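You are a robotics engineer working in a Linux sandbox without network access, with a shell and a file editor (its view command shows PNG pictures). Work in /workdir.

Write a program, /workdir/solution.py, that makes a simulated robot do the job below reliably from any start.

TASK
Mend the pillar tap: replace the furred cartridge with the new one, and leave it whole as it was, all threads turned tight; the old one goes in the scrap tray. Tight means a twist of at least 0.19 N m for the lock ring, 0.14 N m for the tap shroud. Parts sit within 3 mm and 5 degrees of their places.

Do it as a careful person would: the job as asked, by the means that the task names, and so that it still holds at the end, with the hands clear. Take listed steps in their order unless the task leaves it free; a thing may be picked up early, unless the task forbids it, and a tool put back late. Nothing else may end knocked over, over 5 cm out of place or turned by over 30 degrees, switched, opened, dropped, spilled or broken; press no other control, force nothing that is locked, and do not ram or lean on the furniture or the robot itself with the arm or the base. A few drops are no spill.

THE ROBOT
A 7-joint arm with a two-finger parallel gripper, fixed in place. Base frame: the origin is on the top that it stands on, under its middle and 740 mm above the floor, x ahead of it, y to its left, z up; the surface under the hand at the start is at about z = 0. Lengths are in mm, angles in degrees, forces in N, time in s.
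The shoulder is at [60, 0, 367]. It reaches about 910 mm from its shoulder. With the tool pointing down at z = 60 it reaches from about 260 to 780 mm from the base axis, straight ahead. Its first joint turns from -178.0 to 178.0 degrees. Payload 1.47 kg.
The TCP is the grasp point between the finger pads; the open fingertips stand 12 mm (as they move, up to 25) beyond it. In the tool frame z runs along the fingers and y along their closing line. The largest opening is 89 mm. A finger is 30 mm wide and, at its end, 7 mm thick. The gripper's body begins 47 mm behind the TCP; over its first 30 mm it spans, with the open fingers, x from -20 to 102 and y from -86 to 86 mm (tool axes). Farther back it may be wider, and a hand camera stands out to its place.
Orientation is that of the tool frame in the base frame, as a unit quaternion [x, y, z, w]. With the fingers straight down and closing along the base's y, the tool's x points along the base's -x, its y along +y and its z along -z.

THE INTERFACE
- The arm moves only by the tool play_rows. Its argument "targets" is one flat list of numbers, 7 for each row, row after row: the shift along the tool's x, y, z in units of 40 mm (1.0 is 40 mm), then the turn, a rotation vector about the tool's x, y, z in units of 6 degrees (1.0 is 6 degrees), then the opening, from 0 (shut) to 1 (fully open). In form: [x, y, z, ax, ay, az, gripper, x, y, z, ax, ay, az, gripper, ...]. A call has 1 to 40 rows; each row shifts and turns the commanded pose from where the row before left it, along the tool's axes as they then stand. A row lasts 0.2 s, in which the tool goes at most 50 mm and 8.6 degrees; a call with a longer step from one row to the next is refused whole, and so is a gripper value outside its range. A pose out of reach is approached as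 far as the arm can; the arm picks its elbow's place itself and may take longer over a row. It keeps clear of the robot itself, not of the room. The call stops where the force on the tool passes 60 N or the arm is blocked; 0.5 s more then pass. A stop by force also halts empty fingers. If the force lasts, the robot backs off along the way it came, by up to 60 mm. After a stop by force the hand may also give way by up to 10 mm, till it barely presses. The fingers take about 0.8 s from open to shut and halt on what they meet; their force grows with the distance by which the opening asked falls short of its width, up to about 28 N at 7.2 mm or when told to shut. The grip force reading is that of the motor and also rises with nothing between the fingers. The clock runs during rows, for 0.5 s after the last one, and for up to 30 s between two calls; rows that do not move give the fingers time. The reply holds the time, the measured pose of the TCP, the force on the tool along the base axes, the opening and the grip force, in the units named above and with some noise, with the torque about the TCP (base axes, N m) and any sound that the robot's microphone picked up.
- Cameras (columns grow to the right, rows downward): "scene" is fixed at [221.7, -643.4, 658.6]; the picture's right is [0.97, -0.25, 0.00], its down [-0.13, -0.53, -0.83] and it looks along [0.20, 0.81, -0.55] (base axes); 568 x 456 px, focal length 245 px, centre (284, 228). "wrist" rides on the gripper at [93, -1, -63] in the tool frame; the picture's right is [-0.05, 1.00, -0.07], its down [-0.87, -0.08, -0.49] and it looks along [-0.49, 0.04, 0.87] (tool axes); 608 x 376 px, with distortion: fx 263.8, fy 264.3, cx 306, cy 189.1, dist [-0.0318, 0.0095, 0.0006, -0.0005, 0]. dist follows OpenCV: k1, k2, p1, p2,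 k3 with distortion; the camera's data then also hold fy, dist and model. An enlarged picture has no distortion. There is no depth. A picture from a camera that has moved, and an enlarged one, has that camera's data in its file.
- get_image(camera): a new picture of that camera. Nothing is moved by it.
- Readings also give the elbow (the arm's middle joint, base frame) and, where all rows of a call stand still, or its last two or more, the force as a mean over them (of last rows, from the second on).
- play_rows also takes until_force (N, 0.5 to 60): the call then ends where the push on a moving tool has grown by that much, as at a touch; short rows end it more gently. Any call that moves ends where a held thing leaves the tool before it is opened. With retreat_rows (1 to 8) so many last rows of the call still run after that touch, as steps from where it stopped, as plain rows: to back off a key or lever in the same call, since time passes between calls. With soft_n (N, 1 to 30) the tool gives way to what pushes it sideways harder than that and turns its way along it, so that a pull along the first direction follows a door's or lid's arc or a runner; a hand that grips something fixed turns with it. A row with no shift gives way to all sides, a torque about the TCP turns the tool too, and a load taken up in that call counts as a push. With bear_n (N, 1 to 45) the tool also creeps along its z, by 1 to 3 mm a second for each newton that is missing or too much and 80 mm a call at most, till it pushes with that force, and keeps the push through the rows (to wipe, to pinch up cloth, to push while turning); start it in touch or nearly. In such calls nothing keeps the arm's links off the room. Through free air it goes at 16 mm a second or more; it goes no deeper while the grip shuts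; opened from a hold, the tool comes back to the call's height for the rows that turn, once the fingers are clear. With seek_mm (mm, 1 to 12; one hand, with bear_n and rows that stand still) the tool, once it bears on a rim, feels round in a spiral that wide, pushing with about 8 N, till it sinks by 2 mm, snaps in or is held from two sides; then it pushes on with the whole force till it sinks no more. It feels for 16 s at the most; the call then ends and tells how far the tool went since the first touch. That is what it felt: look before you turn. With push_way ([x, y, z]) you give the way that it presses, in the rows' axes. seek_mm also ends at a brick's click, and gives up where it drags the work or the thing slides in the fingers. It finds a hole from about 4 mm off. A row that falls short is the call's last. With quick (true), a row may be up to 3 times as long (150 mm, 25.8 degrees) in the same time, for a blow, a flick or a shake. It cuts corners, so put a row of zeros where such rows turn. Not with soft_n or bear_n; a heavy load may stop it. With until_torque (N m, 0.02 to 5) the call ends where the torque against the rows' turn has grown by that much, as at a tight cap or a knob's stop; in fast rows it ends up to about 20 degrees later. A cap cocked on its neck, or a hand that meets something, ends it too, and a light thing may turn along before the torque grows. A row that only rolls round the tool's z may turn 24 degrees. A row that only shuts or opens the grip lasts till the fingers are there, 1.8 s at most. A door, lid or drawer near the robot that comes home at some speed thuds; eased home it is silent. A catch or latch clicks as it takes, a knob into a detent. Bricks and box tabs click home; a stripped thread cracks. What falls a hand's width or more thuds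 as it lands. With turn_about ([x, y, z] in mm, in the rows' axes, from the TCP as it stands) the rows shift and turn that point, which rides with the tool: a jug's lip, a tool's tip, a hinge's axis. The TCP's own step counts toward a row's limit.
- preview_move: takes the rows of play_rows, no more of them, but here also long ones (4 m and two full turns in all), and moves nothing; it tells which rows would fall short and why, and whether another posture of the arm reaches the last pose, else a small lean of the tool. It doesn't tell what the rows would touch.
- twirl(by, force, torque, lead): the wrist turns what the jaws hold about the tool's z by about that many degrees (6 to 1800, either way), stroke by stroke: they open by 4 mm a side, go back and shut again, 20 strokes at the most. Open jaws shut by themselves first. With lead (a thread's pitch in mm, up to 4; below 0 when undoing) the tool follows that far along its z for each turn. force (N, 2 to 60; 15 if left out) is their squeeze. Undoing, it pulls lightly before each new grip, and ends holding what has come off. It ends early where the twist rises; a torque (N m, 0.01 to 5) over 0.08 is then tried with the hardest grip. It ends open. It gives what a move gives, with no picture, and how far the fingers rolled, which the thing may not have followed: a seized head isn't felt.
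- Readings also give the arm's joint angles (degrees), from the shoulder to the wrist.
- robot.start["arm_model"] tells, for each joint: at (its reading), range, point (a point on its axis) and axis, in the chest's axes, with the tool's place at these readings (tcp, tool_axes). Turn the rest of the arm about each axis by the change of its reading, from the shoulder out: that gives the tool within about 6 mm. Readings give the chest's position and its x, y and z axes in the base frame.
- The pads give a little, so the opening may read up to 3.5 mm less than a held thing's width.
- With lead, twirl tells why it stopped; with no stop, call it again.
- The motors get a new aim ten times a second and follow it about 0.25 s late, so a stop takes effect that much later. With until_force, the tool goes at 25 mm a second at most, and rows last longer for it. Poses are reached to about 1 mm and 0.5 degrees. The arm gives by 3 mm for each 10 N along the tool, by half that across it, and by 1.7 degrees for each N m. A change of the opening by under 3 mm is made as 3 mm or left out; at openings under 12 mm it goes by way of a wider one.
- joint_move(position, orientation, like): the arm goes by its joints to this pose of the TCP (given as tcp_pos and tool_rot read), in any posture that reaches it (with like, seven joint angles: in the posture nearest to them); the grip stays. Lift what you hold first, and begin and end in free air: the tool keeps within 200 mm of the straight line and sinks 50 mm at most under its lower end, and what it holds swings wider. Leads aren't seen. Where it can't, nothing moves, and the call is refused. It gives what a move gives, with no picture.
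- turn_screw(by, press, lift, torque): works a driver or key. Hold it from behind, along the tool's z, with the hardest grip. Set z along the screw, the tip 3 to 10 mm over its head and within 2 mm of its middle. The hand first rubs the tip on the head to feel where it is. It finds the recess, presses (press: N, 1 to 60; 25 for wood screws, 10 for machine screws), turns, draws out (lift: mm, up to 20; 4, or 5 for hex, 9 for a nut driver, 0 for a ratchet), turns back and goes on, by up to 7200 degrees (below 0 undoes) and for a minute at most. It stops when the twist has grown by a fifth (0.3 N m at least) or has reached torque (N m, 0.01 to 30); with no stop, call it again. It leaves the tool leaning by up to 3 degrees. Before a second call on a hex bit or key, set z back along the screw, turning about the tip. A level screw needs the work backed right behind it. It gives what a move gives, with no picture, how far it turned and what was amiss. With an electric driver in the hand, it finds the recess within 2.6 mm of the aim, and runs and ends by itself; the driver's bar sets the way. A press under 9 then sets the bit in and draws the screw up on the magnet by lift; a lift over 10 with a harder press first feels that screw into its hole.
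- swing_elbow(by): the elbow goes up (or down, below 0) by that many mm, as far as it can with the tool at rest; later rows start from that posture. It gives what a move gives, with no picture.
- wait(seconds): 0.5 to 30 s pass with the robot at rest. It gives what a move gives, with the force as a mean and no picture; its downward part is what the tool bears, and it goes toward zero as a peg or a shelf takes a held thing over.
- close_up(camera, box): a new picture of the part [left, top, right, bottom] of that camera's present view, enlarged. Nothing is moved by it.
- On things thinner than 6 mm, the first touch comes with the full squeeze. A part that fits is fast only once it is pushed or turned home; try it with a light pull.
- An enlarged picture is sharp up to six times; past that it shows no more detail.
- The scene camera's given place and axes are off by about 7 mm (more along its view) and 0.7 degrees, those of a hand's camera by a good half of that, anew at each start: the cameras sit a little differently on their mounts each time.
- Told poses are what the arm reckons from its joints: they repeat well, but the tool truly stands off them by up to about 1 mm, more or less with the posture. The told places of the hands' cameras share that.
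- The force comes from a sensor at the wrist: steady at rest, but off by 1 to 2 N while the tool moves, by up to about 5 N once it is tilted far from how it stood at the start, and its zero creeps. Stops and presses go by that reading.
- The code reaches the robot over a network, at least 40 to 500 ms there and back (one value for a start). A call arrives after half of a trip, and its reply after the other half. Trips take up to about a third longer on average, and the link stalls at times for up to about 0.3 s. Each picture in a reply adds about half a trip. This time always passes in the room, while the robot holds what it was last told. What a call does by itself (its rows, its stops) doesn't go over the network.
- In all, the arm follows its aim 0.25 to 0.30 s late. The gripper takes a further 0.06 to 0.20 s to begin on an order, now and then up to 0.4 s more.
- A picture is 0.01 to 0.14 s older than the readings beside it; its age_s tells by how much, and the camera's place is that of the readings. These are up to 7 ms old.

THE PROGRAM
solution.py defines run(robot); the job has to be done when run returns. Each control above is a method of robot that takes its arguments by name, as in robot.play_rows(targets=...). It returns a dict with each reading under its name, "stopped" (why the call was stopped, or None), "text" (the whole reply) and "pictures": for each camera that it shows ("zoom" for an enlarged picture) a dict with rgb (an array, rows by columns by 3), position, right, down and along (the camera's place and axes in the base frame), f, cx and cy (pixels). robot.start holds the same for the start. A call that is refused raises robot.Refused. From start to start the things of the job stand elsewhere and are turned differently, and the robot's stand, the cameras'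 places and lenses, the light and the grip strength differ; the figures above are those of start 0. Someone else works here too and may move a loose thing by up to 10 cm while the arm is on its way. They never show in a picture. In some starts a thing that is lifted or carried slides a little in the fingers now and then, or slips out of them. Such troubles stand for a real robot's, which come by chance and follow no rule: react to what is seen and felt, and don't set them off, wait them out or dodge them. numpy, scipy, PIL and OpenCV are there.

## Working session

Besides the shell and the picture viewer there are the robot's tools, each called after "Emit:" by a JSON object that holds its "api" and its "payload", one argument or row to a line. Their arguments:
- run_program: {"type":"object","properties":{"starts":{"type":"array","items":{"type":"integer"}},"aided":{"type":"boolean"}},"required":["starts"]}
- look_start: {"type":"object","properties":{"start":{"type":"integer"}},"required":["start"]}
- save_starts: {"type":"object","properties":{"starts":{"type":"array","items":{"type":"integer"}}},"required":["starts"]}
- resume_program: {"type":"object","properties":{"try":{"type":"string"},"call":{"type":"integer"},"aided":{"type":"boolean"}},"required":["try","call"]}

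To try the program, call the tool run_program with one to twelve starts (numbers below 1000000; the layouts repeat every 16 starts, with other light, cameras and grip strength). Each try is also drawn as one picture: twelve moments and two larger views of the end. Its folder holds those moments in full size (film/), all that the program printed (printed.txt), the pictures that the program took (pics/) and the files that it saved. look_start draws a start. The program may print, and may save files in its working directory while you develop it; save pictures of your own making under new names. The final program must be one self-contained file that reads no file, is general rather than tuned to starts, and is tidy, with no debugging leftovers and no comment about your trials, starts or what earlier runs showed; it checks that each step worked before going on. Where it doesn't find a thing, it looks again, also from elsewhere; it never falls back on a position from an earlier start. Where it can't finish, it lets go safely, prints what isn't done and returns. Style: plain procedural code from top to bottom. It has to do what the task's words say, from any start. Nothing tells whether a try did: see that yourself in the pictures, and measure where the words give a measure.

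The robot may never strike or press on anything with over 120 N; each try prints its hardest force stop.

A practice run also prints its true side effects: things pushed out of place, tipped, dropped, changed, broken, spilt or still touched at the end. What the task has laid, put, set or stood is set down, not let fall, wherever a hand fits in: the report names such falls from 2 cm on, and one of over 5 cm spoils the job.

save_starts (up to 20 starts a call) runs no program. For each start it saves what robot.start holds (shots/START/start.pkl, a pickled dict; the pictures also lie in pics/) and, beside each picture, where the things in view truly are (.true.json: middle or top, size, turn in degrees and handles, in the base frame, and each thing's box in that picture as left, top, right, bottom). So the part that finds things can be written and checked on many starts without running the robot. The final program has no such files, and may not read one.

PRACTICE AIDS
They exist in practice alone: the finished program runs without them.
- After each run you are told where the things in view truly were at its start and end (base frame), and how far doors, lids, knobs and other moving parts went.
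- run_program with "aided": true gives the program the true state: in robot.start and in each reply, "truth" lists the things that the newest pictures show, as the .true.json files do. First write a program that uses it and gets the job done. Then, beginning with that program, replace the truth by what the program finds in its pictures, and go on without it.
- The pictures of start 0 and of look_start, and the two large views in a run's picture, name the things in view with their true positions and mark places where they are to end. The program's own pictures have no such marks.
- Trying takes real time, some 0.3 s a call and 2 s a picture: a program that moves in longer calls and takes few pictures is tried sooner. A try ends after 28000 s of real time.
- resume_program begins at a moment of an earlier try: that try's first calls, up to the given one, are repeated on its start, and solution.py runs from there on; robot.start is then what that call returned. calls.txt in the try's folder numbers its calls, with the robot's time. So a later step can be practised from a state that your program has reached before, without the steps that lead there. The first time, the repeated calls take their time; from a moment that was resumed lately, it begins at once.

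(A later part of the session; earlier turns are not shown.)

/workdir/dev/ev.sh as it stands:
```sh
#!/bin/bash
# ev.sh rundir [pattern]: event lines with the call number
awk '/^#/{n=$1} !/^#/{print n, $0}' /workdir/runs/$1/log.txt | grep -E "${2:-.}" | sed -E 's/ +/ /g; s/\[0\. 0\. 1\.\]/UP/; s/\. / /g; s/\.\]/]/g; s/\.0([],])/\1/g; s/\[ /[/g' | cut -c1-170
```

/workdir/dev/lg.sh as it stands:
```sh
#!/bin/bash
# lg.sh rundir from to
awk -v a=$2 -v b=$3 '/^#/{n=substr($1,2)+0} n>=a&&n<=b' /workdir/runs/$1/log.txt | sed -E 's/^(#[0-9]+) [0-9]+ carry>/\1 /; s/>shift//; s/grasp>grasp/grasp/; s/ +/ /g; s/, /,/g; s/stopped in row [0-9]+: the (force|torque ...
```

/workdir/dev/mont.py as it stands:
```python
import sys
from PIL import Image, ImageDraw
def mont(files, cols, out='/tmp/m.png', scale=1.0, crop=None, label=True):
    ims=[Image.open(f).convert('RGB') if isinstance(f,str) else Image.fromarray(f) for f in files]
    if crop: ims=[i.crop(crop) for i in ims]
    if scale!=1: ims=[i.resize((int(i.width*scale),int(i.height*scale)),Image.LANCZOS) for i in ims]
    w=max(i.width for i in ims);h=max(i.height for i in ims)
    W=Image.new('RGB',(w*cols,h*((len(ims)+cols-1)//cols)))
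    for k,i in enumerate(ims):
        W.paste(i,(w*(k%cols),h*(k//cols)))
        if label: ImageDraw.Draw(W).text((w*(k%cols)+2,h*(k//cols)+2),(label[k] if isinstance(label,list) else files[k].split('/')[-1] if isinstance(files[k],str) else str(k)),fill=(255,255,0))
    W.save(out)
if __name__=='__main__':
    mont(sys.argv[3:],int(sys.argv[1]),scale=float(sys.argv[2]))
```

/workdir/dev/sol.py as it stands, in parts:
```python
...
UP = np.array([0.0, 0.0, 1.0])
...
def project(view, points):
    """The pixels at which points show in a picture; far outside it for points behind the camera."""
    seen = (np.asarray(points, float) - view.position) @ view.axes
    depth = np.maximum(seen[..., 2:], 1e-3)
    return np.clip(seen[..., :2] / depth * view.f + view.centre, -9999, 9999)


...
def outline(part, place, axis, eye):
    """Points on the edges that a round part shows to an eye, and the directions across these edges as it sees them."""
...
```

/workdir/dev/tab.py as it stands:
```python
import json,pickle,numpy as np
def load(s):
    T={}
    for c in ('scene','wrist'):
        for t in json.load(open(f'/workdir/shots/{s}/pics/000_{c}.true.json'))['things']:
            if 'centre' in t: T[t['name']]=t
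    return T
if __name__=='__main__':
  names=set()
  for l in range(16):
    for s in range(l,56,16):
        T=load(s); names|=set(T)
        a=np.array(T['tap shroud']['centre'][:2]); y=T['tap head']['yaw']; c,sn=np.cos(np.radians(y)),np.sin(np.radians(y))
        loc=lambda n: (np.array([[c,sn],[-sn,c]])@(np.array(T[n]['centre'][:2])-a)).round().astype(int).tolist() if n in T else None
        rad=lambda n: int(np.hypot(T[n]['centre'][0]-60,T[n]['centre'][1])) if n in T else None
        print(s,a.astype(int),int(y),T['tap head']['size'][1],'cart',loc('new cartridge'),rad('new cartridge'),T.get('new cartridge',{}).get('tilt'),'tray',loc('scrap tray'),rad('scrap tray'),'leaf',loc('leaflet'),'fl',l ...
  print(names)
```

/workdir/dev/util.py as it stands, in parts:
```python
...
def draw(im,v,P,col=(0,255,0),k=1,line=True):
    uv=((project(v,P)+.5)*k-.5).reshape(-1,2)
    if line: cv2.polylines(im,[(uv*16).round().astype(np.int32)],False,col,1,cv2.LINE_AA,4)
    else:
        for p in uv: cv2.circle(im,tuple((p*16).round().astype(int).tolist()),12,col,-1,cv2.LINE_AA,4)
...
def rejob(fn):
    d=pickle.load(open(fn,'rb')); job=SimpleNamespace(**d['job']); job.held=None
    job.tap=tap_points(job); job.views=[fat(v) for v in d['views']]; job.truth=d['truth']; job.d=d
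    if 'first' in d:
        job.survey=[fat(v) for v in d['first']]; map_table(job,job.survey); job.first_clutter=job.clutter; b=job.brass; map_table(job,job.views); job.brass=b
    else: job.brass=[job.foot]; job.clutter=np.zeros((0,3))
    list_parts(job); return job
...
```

```bash
cd /workdir && for s in 1 6 3 15; do echo == $s; dev/ev.sh 029_start$s | cut -c1-140 | head -24; done
```

```text
== 1
#50 CHOOSE_HOLD head (0, 10, -99)
#70 DROP head [32 -32 245] -> [-17 -292 17] 180
#81 SIGHT head [429 45 -7] -> 0.24 [409.5 70.2 -6.6] [-0.91 0.41 0 ] lever -91.8 true [348, -183, 10] -98.0 180
#97 CHANGED_PLACES [[253.7, -215.4, -6.6], [259.7, -185.4, -6.6], [334.7, -161.4, -6.6], [325.7, 99.6, 36.8], [460.7, 186.6, -6.6], [316.7, 
#106 SIGHT head [254 -215 -7] -> 0.30 [278.3 -190.5 -6.6] [-0.97 -0.22 0 ] lever 106.6 true [348, -183, 10] -98.0 180
#116 SIGHT head [260 -185 -7] -> 0.32 [274.7 -210.1 -6.6] [0.05 1 0 ] lever 119.0 true [348, -183, 10] -98.0 180
#127 SIGHT head [335 -161 -7] -> 0.30 [332.3 -180.3 -6.6] UP lever 69.6 true [348, -183, 10] -98.0 180
#136 SIGHT head [326 100 37] -> 0.28 [352 113.7 36.8] [0 0 -1] lever 55.0 true [348, -183, 10] -98.0 180
== 6
#50 CHOOSE_HOLD head (0, 10, -106)
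#70 DROP head [19 -43 245] -> [-370 -339 18] 90
#81 SIGHT head [457 -7 -4] -> 0.28 [437.9 18.4 -4.5] [-0.72 -0.69 0 ] lever 116.2 true [49, -261, 13] -169.0 90
#97 CHANGED_PLACES [[248.4, -255.3, -4.5], [59.4, -267.3, -4.5], [596.4, 32.7, -4.5], [104.4, 119.7, -4.5], [371.4, 68.7, 38.5], [119.4, 281
#106 SIGHT head [248 -255 -4] -> 0.38 [222.2 -241.2 -4.5] [0.91 0.41 0 ] lever -96.0 true [49, -261, 13] -169.0 90
#115 SIGHT head [59 -267 -4] -> 0.39 [65.6 -258 -4.5] [0.19 -0.98 0 ] lever -109.0 true [49, -261, 13] -169.0 90
== 3
#50 CHOOSE_HOLD head (0, 10, -105)
#70 DROP head [0 -93 245] -> [-94 -147 16] 180
#81 SIGHT head [503 -49 -0] -> 0.12 [476.6 -34.2 -0.3] [0.87 -0.5 0 ] lever -82.2 true [409, -49, 16] 169.0 180
#97 CHANGED_PLACES [[404.3, -40, -0.3], [287.3, 293, -0.3], [656.3, 155, -0.3], [458.3, 98, 40.7], [92.3, 86, -0.3], [68.3, 110, -0.3], [554
#106 SIGHT head [404 -40 -0] -> 0.30 [413.1 -32.8 -0.3] UP lever -15.8 true [409, -49, 16] 169.0 180
#115 SIGHT head [287 293 -0] -> 0.46 [276.5 297 -0.3] [0.84 0.54 0 ] lever -24.8 true [409, -49, 16] 169.0 180
#124 SIGHT head [458 98 41] -> 0.29 [468.6 123.4 40.7] [0.6 0.8 0 ] lever 67.6 true [409, -49, 16] 169.0 180
#133 SIGHT head [92 86 -0] -> 0.25 [109.8 101.3 -0.3] [-0.99 0.14 0 ] lever 142.0 true [409, -49, 16] 169.0 180
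#142 SIGHT head [68 110 -0] -> 0.20 [92.1 132.6 -0.3] [-0 -1 0] lever 138.8 true [409, -49, 16] 169.0 180
#151 SIGHT head [554 86 41] -> 0.31 [530.5 70.1 40.7] [-0.74 -0.67 0 ] lever 173.2 true [409, -49, 16] 169.0 180
#160 SIGHT head [503 98 -0] -> 0.17 TAP [0.75 3 1 ] UP lever 86.8 true [409, -49, 16] 169.0 180
#171 SIGHT head [496 74 -0] -> 0.18 TAP [1 1.75 0.25] UP lever 73.8 true [409, -49, 16] 169.0 180
#187 CHANGED_PLACES [[404.3, -28, -0.3], [293.3, 281, -0.3], [458.3, 98, 40.7], [92.3, 86, -0.3], [554.3, 89, 40.7], [548.3, 143, -0.3], [66
#196 SIGHT head [404 -28 -0] -> 0.30 [413.2 -32.7 -0.3] UP lever -17.2 true [409, -49, 16] 169.0 180
#205 SIGHT head [293 281 -0] -> 0.47 [275.5 299.8 -0.3] [0.86 0.52 0 ] lever -26.8 true [409, -49, 16] 169.0 180
#214 SIGHT head [458 98 41] -> 0.30 [458.3 100.1 40.7] [-0.99 0.1 0 ] lever 115.4 true [409, -49, 16] 169.0 180
#223 SIGHT head [92 86 -0] -> 0.24 [110 109 -0.3] [-0.99 0.1 0 ] lever 48.2 true [409, -49, 16] 169.0 180
#233 SIGHT head [554 89 41] -> 0.32 [530.6 87.5 40.7] [-0.57 -0.82 0 ] lever 173.8 true [409, -49, 16] 169.0 180
#242 SIGHT head [548 143 -0] -> 0.33 [533.7 132.6 40.7] [0.66 -0.75 0 ] lever -89.0 true [409, -49, 16] 169.0 180
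#251 SIGHT head [503 98 -0] -> 0.17 TAP [0.5 2.75 1.25] UP lever 88.0 true [409, -49, 16] 169.0 180
#263 SIGHT head [496 74 -0] -> 0.17 TAP [0.25 1.75 -0.5 ] UP lever 75.2 true [409, -49, 16] 169.0 180
#279 CHANGED_PLACES [[401.3, -37, -0.3], [275.3, 290, -0.3], [656.3, 155, -0.3], [71.3, 131, -0.3], [23.3, 134, -0.3], [458.3, 98, 40.7], [1
#288 SIGHT head [401 -37 -0] -> 0.30 [412.8 -32.7 -0.3] UP lever -16.0 true [409, -49, 16] 169.0 180
#297 SIGHT head [275 290 -0] -> 0.42 [275.5 298.6 -0.3] [0.87 0.5 0 ] lever -15.8 true [409, -49, 16] 169.0 180
== 15
#49 CHOOSE_HOLD head (0, 10, 77)
#70 DROP head [-11 18 244] -> [-154 63 17] 0
#81 SIGHT head [378 466 -5] -> 0.15 [393.8 441.2 -4.8] [0.85 0.53 0 ] lever 122.4 true [282, 437, 12] 98.0 0
#97 CHANGED_PLACES [[249.6, 439.7, -4.8], [459.6, 295.7, -4.8], [312.6, 280.7, -4.8], [267.6, 274.7, -4.8], [435.6, 358.7, 39.6]]
#106 SIGHT head [250 440 -5] -> 0.65 [264.1 434.5 -4.8] UP lever -113.8 true [282, 437, 12] 98.0 0
#106 CHOOSE_HOLD head (-8, 10, -56)
#110 LAST LOOK 0.75 [0 0 0]
#110 STILL_THERE head 1.0
#123 SIGHT head [261 434 -5] -> 0.65 [264.6 439.6 -4.8] UP lever -115.2 true [283, 441, 12] 97.0 0
#123 CHOOSE_HOLD head (-8, 10, -58)
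#127 LAST LOOK 0.75 [0.5 0 0 ]
#127 STILL_THERE head 1.0
#140 SIGHT head [262 439 -5] -> 0.65 [265.2 444.8 -4.8] UP lever -116.4 true [284, 446, 12] 96.0 0
#151 SIGHT head [237 437 -5] -> 0.48 [264 444.5 -4.8] UP lever -116.4 true [284, 446, 12] 96.0 0
#167 CHANGED_PLACES [[246.6, 442.7, -4.8], [276.6, 445.7, -4.8], [462.6, 292.7, -4.8], [315.6, 292.7, -4.8], [279.6, 283.7, -4.8], [396.6, 3
#176 SIGHT head [247 443 -5] -> 0.64 [265.5 444.7 -4.8] UP lever -116.4 true [284, 446, 12] 96.0 0
#176 CHOOSE_HOLD head (-16, 10, -59)
#180 LAST LOOK 0.73 [0 0 0]
#180 STILL_THERE head 1.0
#193 SIGHT head [261 445 -5] -> 0.65 [265.8 447.4 -4.8] UP lever -117.2 true [284, 448, 12] 95.0 0
#193 CHOOSE_HOLD head (-8, 10, -60)
#197 LAST LOOK 0.75 [0.5 0 0 ]
#197 STILL_THERE head 1.0
```

```bash
cd /workdir && cat > dev/t.py <<'E'
from util import *
fs=sorted(glob.glob('runs/029_start1/film/*'))[-3:]+sorted(glob.glob('runs/029_start6/film/*'))[-5::2]
mont(fs,3,scale=.8)
E
python dev/t.py
```

```text
(no output)
```

View /tmp/m.png

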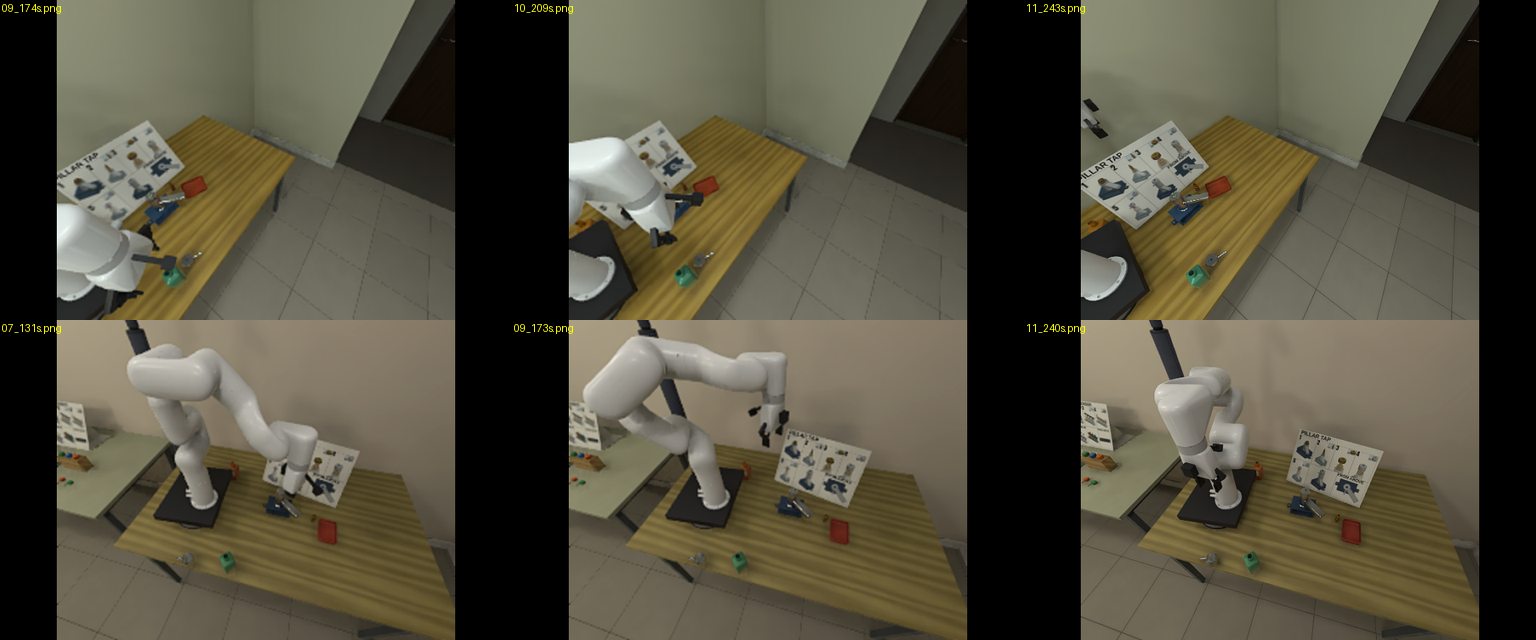

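```bash
cd /workdir && grep -o '^#[0-9]*\|shampoo flask [^;]*' runs/029_start1/log.txt | grep -B1 shampoo | tr '\n' ' '; echo;  grep -o '^#[0-9]*\|shampoo flask [^;]*' runs/029_start6/log.txt | grep -B1 shampoo | tr '\n' ' '; echo; grep -A0 -E '^#(6[5-9]|70) ' runs/029_start6/log.txt | sed 's/.*> *//; s/F \[.*|/|/' | cut -c1-200; dev/lg.sh 029_start1 99 142 J | grep -v 'sight_part p' | sed 's/locate>sight_part>sight_part>//; s/ F .* J/ J/' | cut -c1-120;  dev/lg.sh 029_start6 107 132 J | grep -v 'sight_part p' | sed 's/locate>sight_part>sight_part>//; s/ F .* J/ J/' | cut -c1-150
```

```text
#0 shampoo flask [293, -141, 53] y-17 t0 -- #67 shampoo flask [264, -201, 55] y-91 t5 #68 shampoo flask [269, -202, 53] y-91 t0 
#3 shampoo flask [255, -156, 56] y-7 t0 -- #67 shampoo flask [240, -250, 56] y133 t1 #68 shampoo flask [240, -251, 56] y133 t0 
shift p [418.8, 78.0, 240.4] y86.2 | tap head [417, 60, 229] y-4 t0 in(18,1,11)
move p [438.8, 34.8, 240.6] y117.5 | tap head [447, 19, 229] y27 t0 in(18,-0,12)
move p [457.8, -7.2, 240.7] y148.8 | tap head [147, -243, 34] y9 t91; shampoo flask [240, -250, 56] y133 t1
move p [457.4, -7.1, 240.3] y148.6 | tap head [49, -261, 13] y-169 t90; shampoo flask [240, -251, 56] y133 t0
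move p [457.4, -7.1, 240.3] y148.6 | furred cartridge [419, 78, 129] y-4 t1
#99 travel>move p [260.4,-192.3,348.4] y-103.5 J [-38,-30,82,-88] w 88.8 | 
#102 travel>move p [270.2,-233.9,307.8] y131.8 J [-25,-14,64,13] w 88.8 | 
#105 travel>move p [229.6,-220.0,308.4] y6.9 J [-1,0,64,121] w 88.8 | 
SIGHT head [ 254. -215. -7.] -> 0.30 [ 278.3 -190.5 -6.6] [-0.97 -0.22 0. ] lever 106.6 true [348.0,-183.0,10.0] -98.0 1
#108 travel>move p [241.7,-199.6,278.5] y12.3 J [0,0,60,120] w 88.8 | 
#111 travel>rise p [241.8,-199.5,318.5] y12.2 J [0,0,67,120] w 88.8 | 
#112 travel>move p [278.0,-202.5,318.6] y137.4 J [-24,-15,67,13] w 88.8 | 
#115 travel>move p [271.3,-167.1,318.0] y-97.9 J [-40,-33,79,-87] w 88.8 | 
SIGHT head [ 260. -185. -7.] -> 0.32 [ 274.7 -210.1 -6.6] [0.05 1. 0. ] lever 119.0 true [348.0,-183.0,10.0] -98.0 180
#118 travel>rise p [272.5,-166.9,349.4] y-98.0 J [-37,-30,83,-87] w 88.8 | 
#119 travel>move p [334.9,-136.1,347.3] y-86.5 J [-40,-28,78,-92] w 88.8 | 
#122 travel>rise p [334.6,-136.0,348.3] y-86.4 J [-39,-28,78,-92] w 88.8 | 
#123 travel>move p [356.3,-174.6,348.6] y149.5 J [-24,-11,68,10] w 88.8 | 
#126 travel>move p [312.5,-174.0,348.8] y25.7 J [-3,-1,69,121] w 88.8 | 
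SIGHT head [ 335. -161. -7.] -> 0.30 [ 332.3 -180.3 -6.6] [0. 0. 1.] lever 69.6 true [348.0,-183.0,10.0] -98.0 180
#129 travel>move p [321.9,74.9,347.6] y76.0 J [14,9,73,110] w 88.8 | 
#132 travel>move p [330.3,124.9,239.4] y-95.1 J [-17,-11,50,-51] w 88.8 | lock ring [364,108,125] y-55 t0
#135 travel>move p [307.1,115.0,238.6] y-34.6 J [-29,-21,54,-103] w 88.8 | 
SIGHT head [326. 100. 37.] -> 0.28 [352. 113.7 36.8] [ 0. 0. -1.] lever 55.0 true [348.0,-183.0,10.0] -98.0 180
#138 travel>rise p [307.1,115.4,349.2] y-34.7 J [-23,-16,75,-103] w 88.8 | 
#139 travel>move p [297.1,485.9,343.4] y5.8 J [-14,5,65,-125] w 84.8 | 
#142 travel>move p [290.4,488.9,343.6] y-3.8 J [-15,3,60,-113] w 83.5 STOP | 
#108 travel>move p [36.3,-268.5,279.3] y-34.9 J [2,1,60,118] w 88.8 | 
#111 travel>move p [59.7,-292.8,240.5] y89.8 J [-17,-11,50,9] w 88.8 | 
#114 travel>move p [82.3,-268.1,240.7] y-145.1 J [-3,-2,51,-118] w 88.8 | 
SIGHT head [ 59. -267. -4.] -> 0.39 [ 65.6 -258. -4.5] [ 0.19 -0.98 0. ] lever -109.0 true [49.0,-261.0,13.0] -169.0 90
#117 travel>rise p [82.4,-268.9,350.8] y-145.2 J [2,1,73,-121] w 88.8 | 
#118 travel>move p [89.1,-119.9,350.9] y-99.1 J [2,3,98,-162] w 88.8 | 
#119 recover p [89.1,-120.1,351.0] y-99.2 J [2,3,98,-162] w 88.8 | 
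#120 recover>let_go>set_jaws p [89.1,-120.1,350.9] y-99.2 J [2,3,98,-162] w 60.0 | 
#121 travel>move p [89.1,-120.1,350.9] y-99.2 J [2,3,98,-162] w 60.0 | 
#122 recover p [89.1,-120.1,350.9] y-99.2 J [2,3,98,-162] w 60.0 | 
#123 recover>let_go>set_jaws p [89.1,-120.1,350.9] y-99.2 J [2,3,98,-162] w 60.0 | 
#124 travel>move p [89.1,-120.1,350.9] y-99.2 J [2,3,98,-162] w 60.0 | 
#125 recover p [89.1,-120.1,350.9] y-99.2 J [2,3,98,-162] w 60.0 | 
#126 recover>let_go>set_jaws p [89.1,-120.1,350.9] y-99.2 J [2,3,98,-162] w 60.0 | 
#127 travel>move p [89.1,-120.1,350.9] y-99.2 J [2,3,98,-162] w 60.0 | 
#128 recover p [89.1,-120.1,350.9] y-99.2 J [2,3,98,-162] w 60.0 | 
#129 recover>let_go>set_jaws p [89.1,-120.1,350.9] y-99.2 J [2,3,98,-162] w 60.0 | 
#130 travel>move p [89.1,-120.1,350.9] y-99.2 J [2,3,98,-162] w 60.0 | 
#131 recover p [89.1,-120.1,350.9] y-99.2 J [2,3,98,-162] w 60.0 | 
#132 recover>let_go>set_jaws p [89.1,-120.1,350.9] y-99.2 J [2,3,98,-162] w 60.0 | 
```

```bash
cd /workdir && for s in 2 8; do echo == $s; dev/ev.sh 029_start$s 'DROP|SIGHT|CHOOSE|CHANGED' | cut -c1-130 | head -34; done; dev/lg.sh 029_start8 380 394 J | sed 's/locate>sight_part>sight_part>//; s/ F .* J/ J/' | cut -c1-150
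```

```text
== 2
#58 CHOOSE_HOLD head (0, 10, -84)
#77 DROP head [1 -1 222] -> [-12 -14 166] 0
#88 SIGHT head [297 -277 -10] -> 0.57 TAP [0 -0.25 1.25] UP lever 0.8 true [285, -290, 156] -43.0 0
#88 CHOOSE_HOLD head (0, 10, -83)
#115 SIGHT head [294 -279 -10] -> 0.57 TAP [0 0.25 1.25] UP lever 1.0 true [285, -289, 156] -42.0 0
#115 CHOOSE_HOLD head (0, 10, -83)
#138 CHOOSE_HOLD shroud (0, 10, -90)
#192 CHOOSE_HOLD lock ring (0, 8, -90)
#260 SIGHT lock ring [291 -277 -10] -> 0.62 TAP [0.25 0.25 4.75] UP true [297, -276, 126] 112.0 0
#260 CHOOSE_HOLD lock ring (0, 8, -90)
#283 CHOOSE_HOLD furred cartridge (0, 40, 90)
#322 SIGHT new cartridge [433 -304 -10] -> 0.62 [430.6 -306 -10.2] UP true [431, -306, 23] -110.0 0
#322 CHOOSE_HOLD new cartridge (0, 40, 60)
#337 DROP new cartridge [134 -30 223] -> [144 120 11] 90
#348 SIGHT new cartridge [431 -306 -10] -> 0.13 [406.1 -285.7 -10.2] [-0.99 0.1 0 ] true [441, -156, 1] -146.0 90
#364 CHANGED_PLACES [[119.6, -318.4, -10.2], [185.6, -420.4, -10.2], [440.6, -159.4, -10.2], [215.6, -552.4, -10.2], [356.6, -426.
#373 SIGHT new cartridge [441 -159 -10] -> 0.61 [441.3 -156.2 -10.2] [-0.56 0.83 0 ] true [441, -156, 1] -146.0 90
#385 SIGHT new cartridge [420 -174 -10] -> 0.61 [441.4 -156.2 -10.2] [-0.56 0.83 0 ] true [441, -156, 1] -146.0 90
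#397 SIGHT new cartridge [435 -194 -10] -> 0.39 [452.9 -170.8 -10.2] [0.66 -0.75 0 ] true [441, -156, 1] -146.0 90
#413 CHANGED_PLACES [[122.6, -321.4, -10.2], [188.6, -420.4, -10.2], [440.6, -162.4, -10.2], [215.6, -564.4, -10.2], [356.6, -426.
#422 SIGHT new cartridge [441 -162 -10] -> 0.62 [441.5 -156.2 -10.2] [-0.56 0.83 0 ] true [441, -156, 1] -146.0 90
#433 SIGHT new cartridge [444 -187 -10] -> 0.46 [444.4 -160.2 -10.2] [-0.56 0.83 0 ] true [441, -156, 1] -146.0 90
#449 CHANGED_PLACES [[119.6, -318.4, -10.2], [185.6, -417.4, -10.2], [443.6, -165.4, -10.2], [218.6, -555.4, -10.2], [356.6, -423.
#458 SIGHT new cartridge [444 -165 -10] -> 0.62 [441.5 -156.2 -10.2] [-0.56 0.83 0 ] true [441, -156, 1] -146.0 90
#470 SIGHT new cartridge [423 -180 -10] -> 0.61 [441.6 -155.8 -10.2] [-0.56 0.83 0 ] true [441, -156, 1] -146.0 90
== 8
#50 CHOOSE_HOLD head (0, 10, -92)
#69 DROP head [2 1 228] -> [8 -16 161] 0
#80 SIGHT head [530 83 -8] -> 0.52 TAP [0.25 0 1.5 ] UP lever 16.2 true [536, 66, 153] 24.0 0
#80 CHOOSE_HOLD head (0, 10, -76)
#106 SIGHT head [529 82 -8] -> 0.52 TAP [0.5 0 1.75] UP lever 17.8 true [537, 67, 153] 25.0 0
#106 CHOOSE_HOLD head (0, 10, -75)
#128 CHOOSE_HOLD shroud (0, 10, -90)
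#172 DROP shroud [-0 -0 224] -> [1 -0 130] 0
#183 SIGHT shroud [528 82 -8] -> 0.55 TAP [0 0.25 3.25] UP true [529, 82, 122] -113.0 0
#183 CHOOSE_HOLD shroud (0, 10, -90)
#214 CHOOSE_HOLD lock ring (0, 7, -90)
#274 DROP lock ring [0 0 208] -> [1 -0 131] 0
#285 SIGHT lock ring [528 82 -8] -> 0.61 TAP [0.25 0.25 3.5 ] UP true [529, 82, 123] 5.0 0
#285 CHOOSE_HOLD lock ring (0, 7, -90)
#308 CHOOSE_HOLD furred cartridge (0, 39, 90)
#333 DROP furred cartridge [106 56 244] -> [321 168 11] 90
#344 SIGHT furred cartridge [703 177 -8] -> 0.32 [688.9 150.2 -4.2] [-0.34 0.94 0 ] true [849, 250, 3] -62.0 90
#360 CHANGED_PLACES [[543, -88.9, -8.2], [375, -61.9, -8.2], [639, -181.9, -8.2], [837, 244.1, -8.2], [546, 82.1, 34], [498, 79.1,
#369 SIGHT furred cartridge [837 244 -8] -> 0.29 [847.4 249.6 -8.2] [0.88 0.47 0 ] true [849, 250, 3] -62.0 90
#378 SIGHT furred cartridge [546 82 34] -> 0.39 TAP [5.75 -6.5 -2 ] UP true [849, 250, 3] -62.0 90
#387 SIGHT furred cartridge [498 79 34] -> 0.38 [524.3 96.7 34 ] [0 0 -1] true [849, 250, 3] -62.0 90
#380 travel>move p [481.3,99.0,236.8] y-46.9 J [7,0,47,-119] w 88.3 | 
#381 locate>sight_part>sight_part p [482.0,98.8,236.9] y-46.9 J [7,0,47,-120] w 88.3 | 
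#383 travel>move p [489.5,54.6,236.8] y67.4 J [4,0,46,120] w 88.3 | 
#384 locate>sight_part>sight_part p [489.3,54.9,236.6] y67.6 J [4,0,46,119] w 88.3 | 
#386 travel>move p [489.1,55.9,236.6] y67.2 J [4,0,47,120] w 88.3 | 
#387 locate>sight_part>sight_part p [489.3,55.8,236.7] y67.2 J [4,0,47,120] w 88.3 | 
SIGHT furred cartridge [498. 79. 34.] -> 0.38 [524.3 96.7 34. ] [ 0. 0. -1.] true [849.0,250.0,3.0] -62.0 90
#389 travel>rise p [489.4,55.7,346.7] y67.0 J [4,0,65,119] w 88.3 | 
#390 travel>move p [524.0,483.5,346.4] y136.0 J [21,-15,88,96] w 88.3 | 
#391 locate>sight_part>sight_part p [524.2,483.3,346.8] y136.0 J [21,-15,88,96] w 88.3 | 
#393 travel>move p [530.3,483.0,310.2] y-138.9 J [35,-19,76,12] w 88.8 STOP | 
#394 752 withdraw>rise p [528.5,483.5,338.5] y-138.8 J [35,-19,81,12] w 88.3 | 
```

```bash
cd /workdir && cat > dev/see.py <<'E'
from util import *
ims=[];lab=[]
for a in sys.argv[1:]:
    r,n=a.split(':'); job=rejob('runs/%s/sight%04d.pkl'%(r,int(n))); p=job.parts[job.d['name']]; sc,pl,ax,_=job.d['out']
    for k,v in enumerate(job.views):
        im=v.rgb.copy()
        if k==2: draw(im,v,outline(p,pl,ax,v.position)[0],line=False)
        c=np.clip(project(v,pl+UP*15).astype(int),130,[608-130,378-130]); ims.append(im[c[1]-130:c[1]+130,c[0]-130:c[0]+130]); lab.append('%s %.2f'%(a,sc))
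mont(ims,6,label=lab)
E
python dev/see.py 029_start3:106 029_start1:127 029_start6:115 029_start15:106
```

```text
Traceback (most recent call last):
  File "/workdir/dev/see.py", line 4, in <module>
    r,n=a.split(':'); job=rejob('runs/%s/sight%04d.pkl'%(r,int(n))); p=job.parts[job.d['name']]; sc,pl,ax,_=job.d['out']
                          ~~~~~^^^^^^^^^^^^^^^^^^^^^^^^^^^^^^^^^^^^
  File "/workdir/dev/util.py", line 40, in rejob
    d=pickle.load(open(fn,'rb')); job=SimpleNamespace(**d['job']); job.held=None
                  ~~~~^^^^^^^^^
FileNotFoundError: [Errno 2] No such file or directory: 'runs/029_start3/sight0106.pkl'
```

View /tmp/m.png

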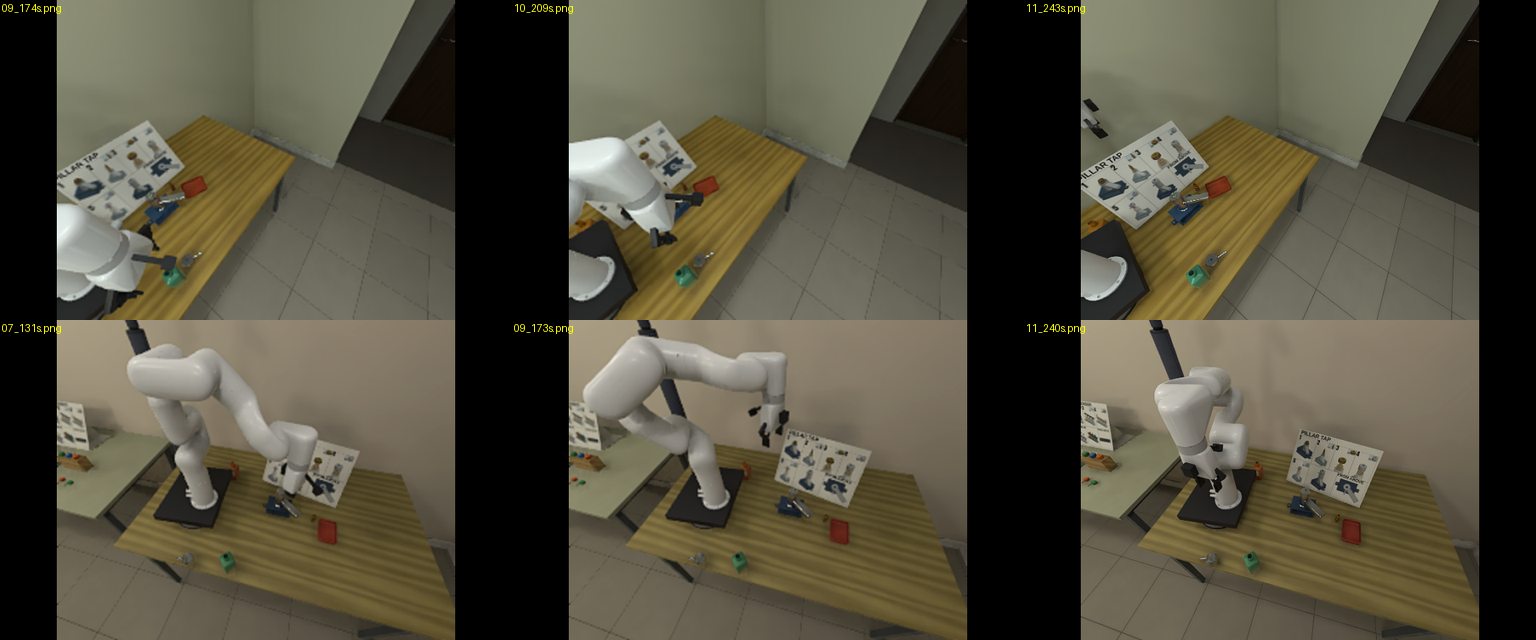

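```bash
cd /workdir && sed -i 's/int(n)))/int(n)+1))/' dev/see.py && python dev/see.py 029_start3:106 029_start1:127 029_start6:115 029_start15:106 029_start2:373 029_start8:369
```

```text
(no output)
```

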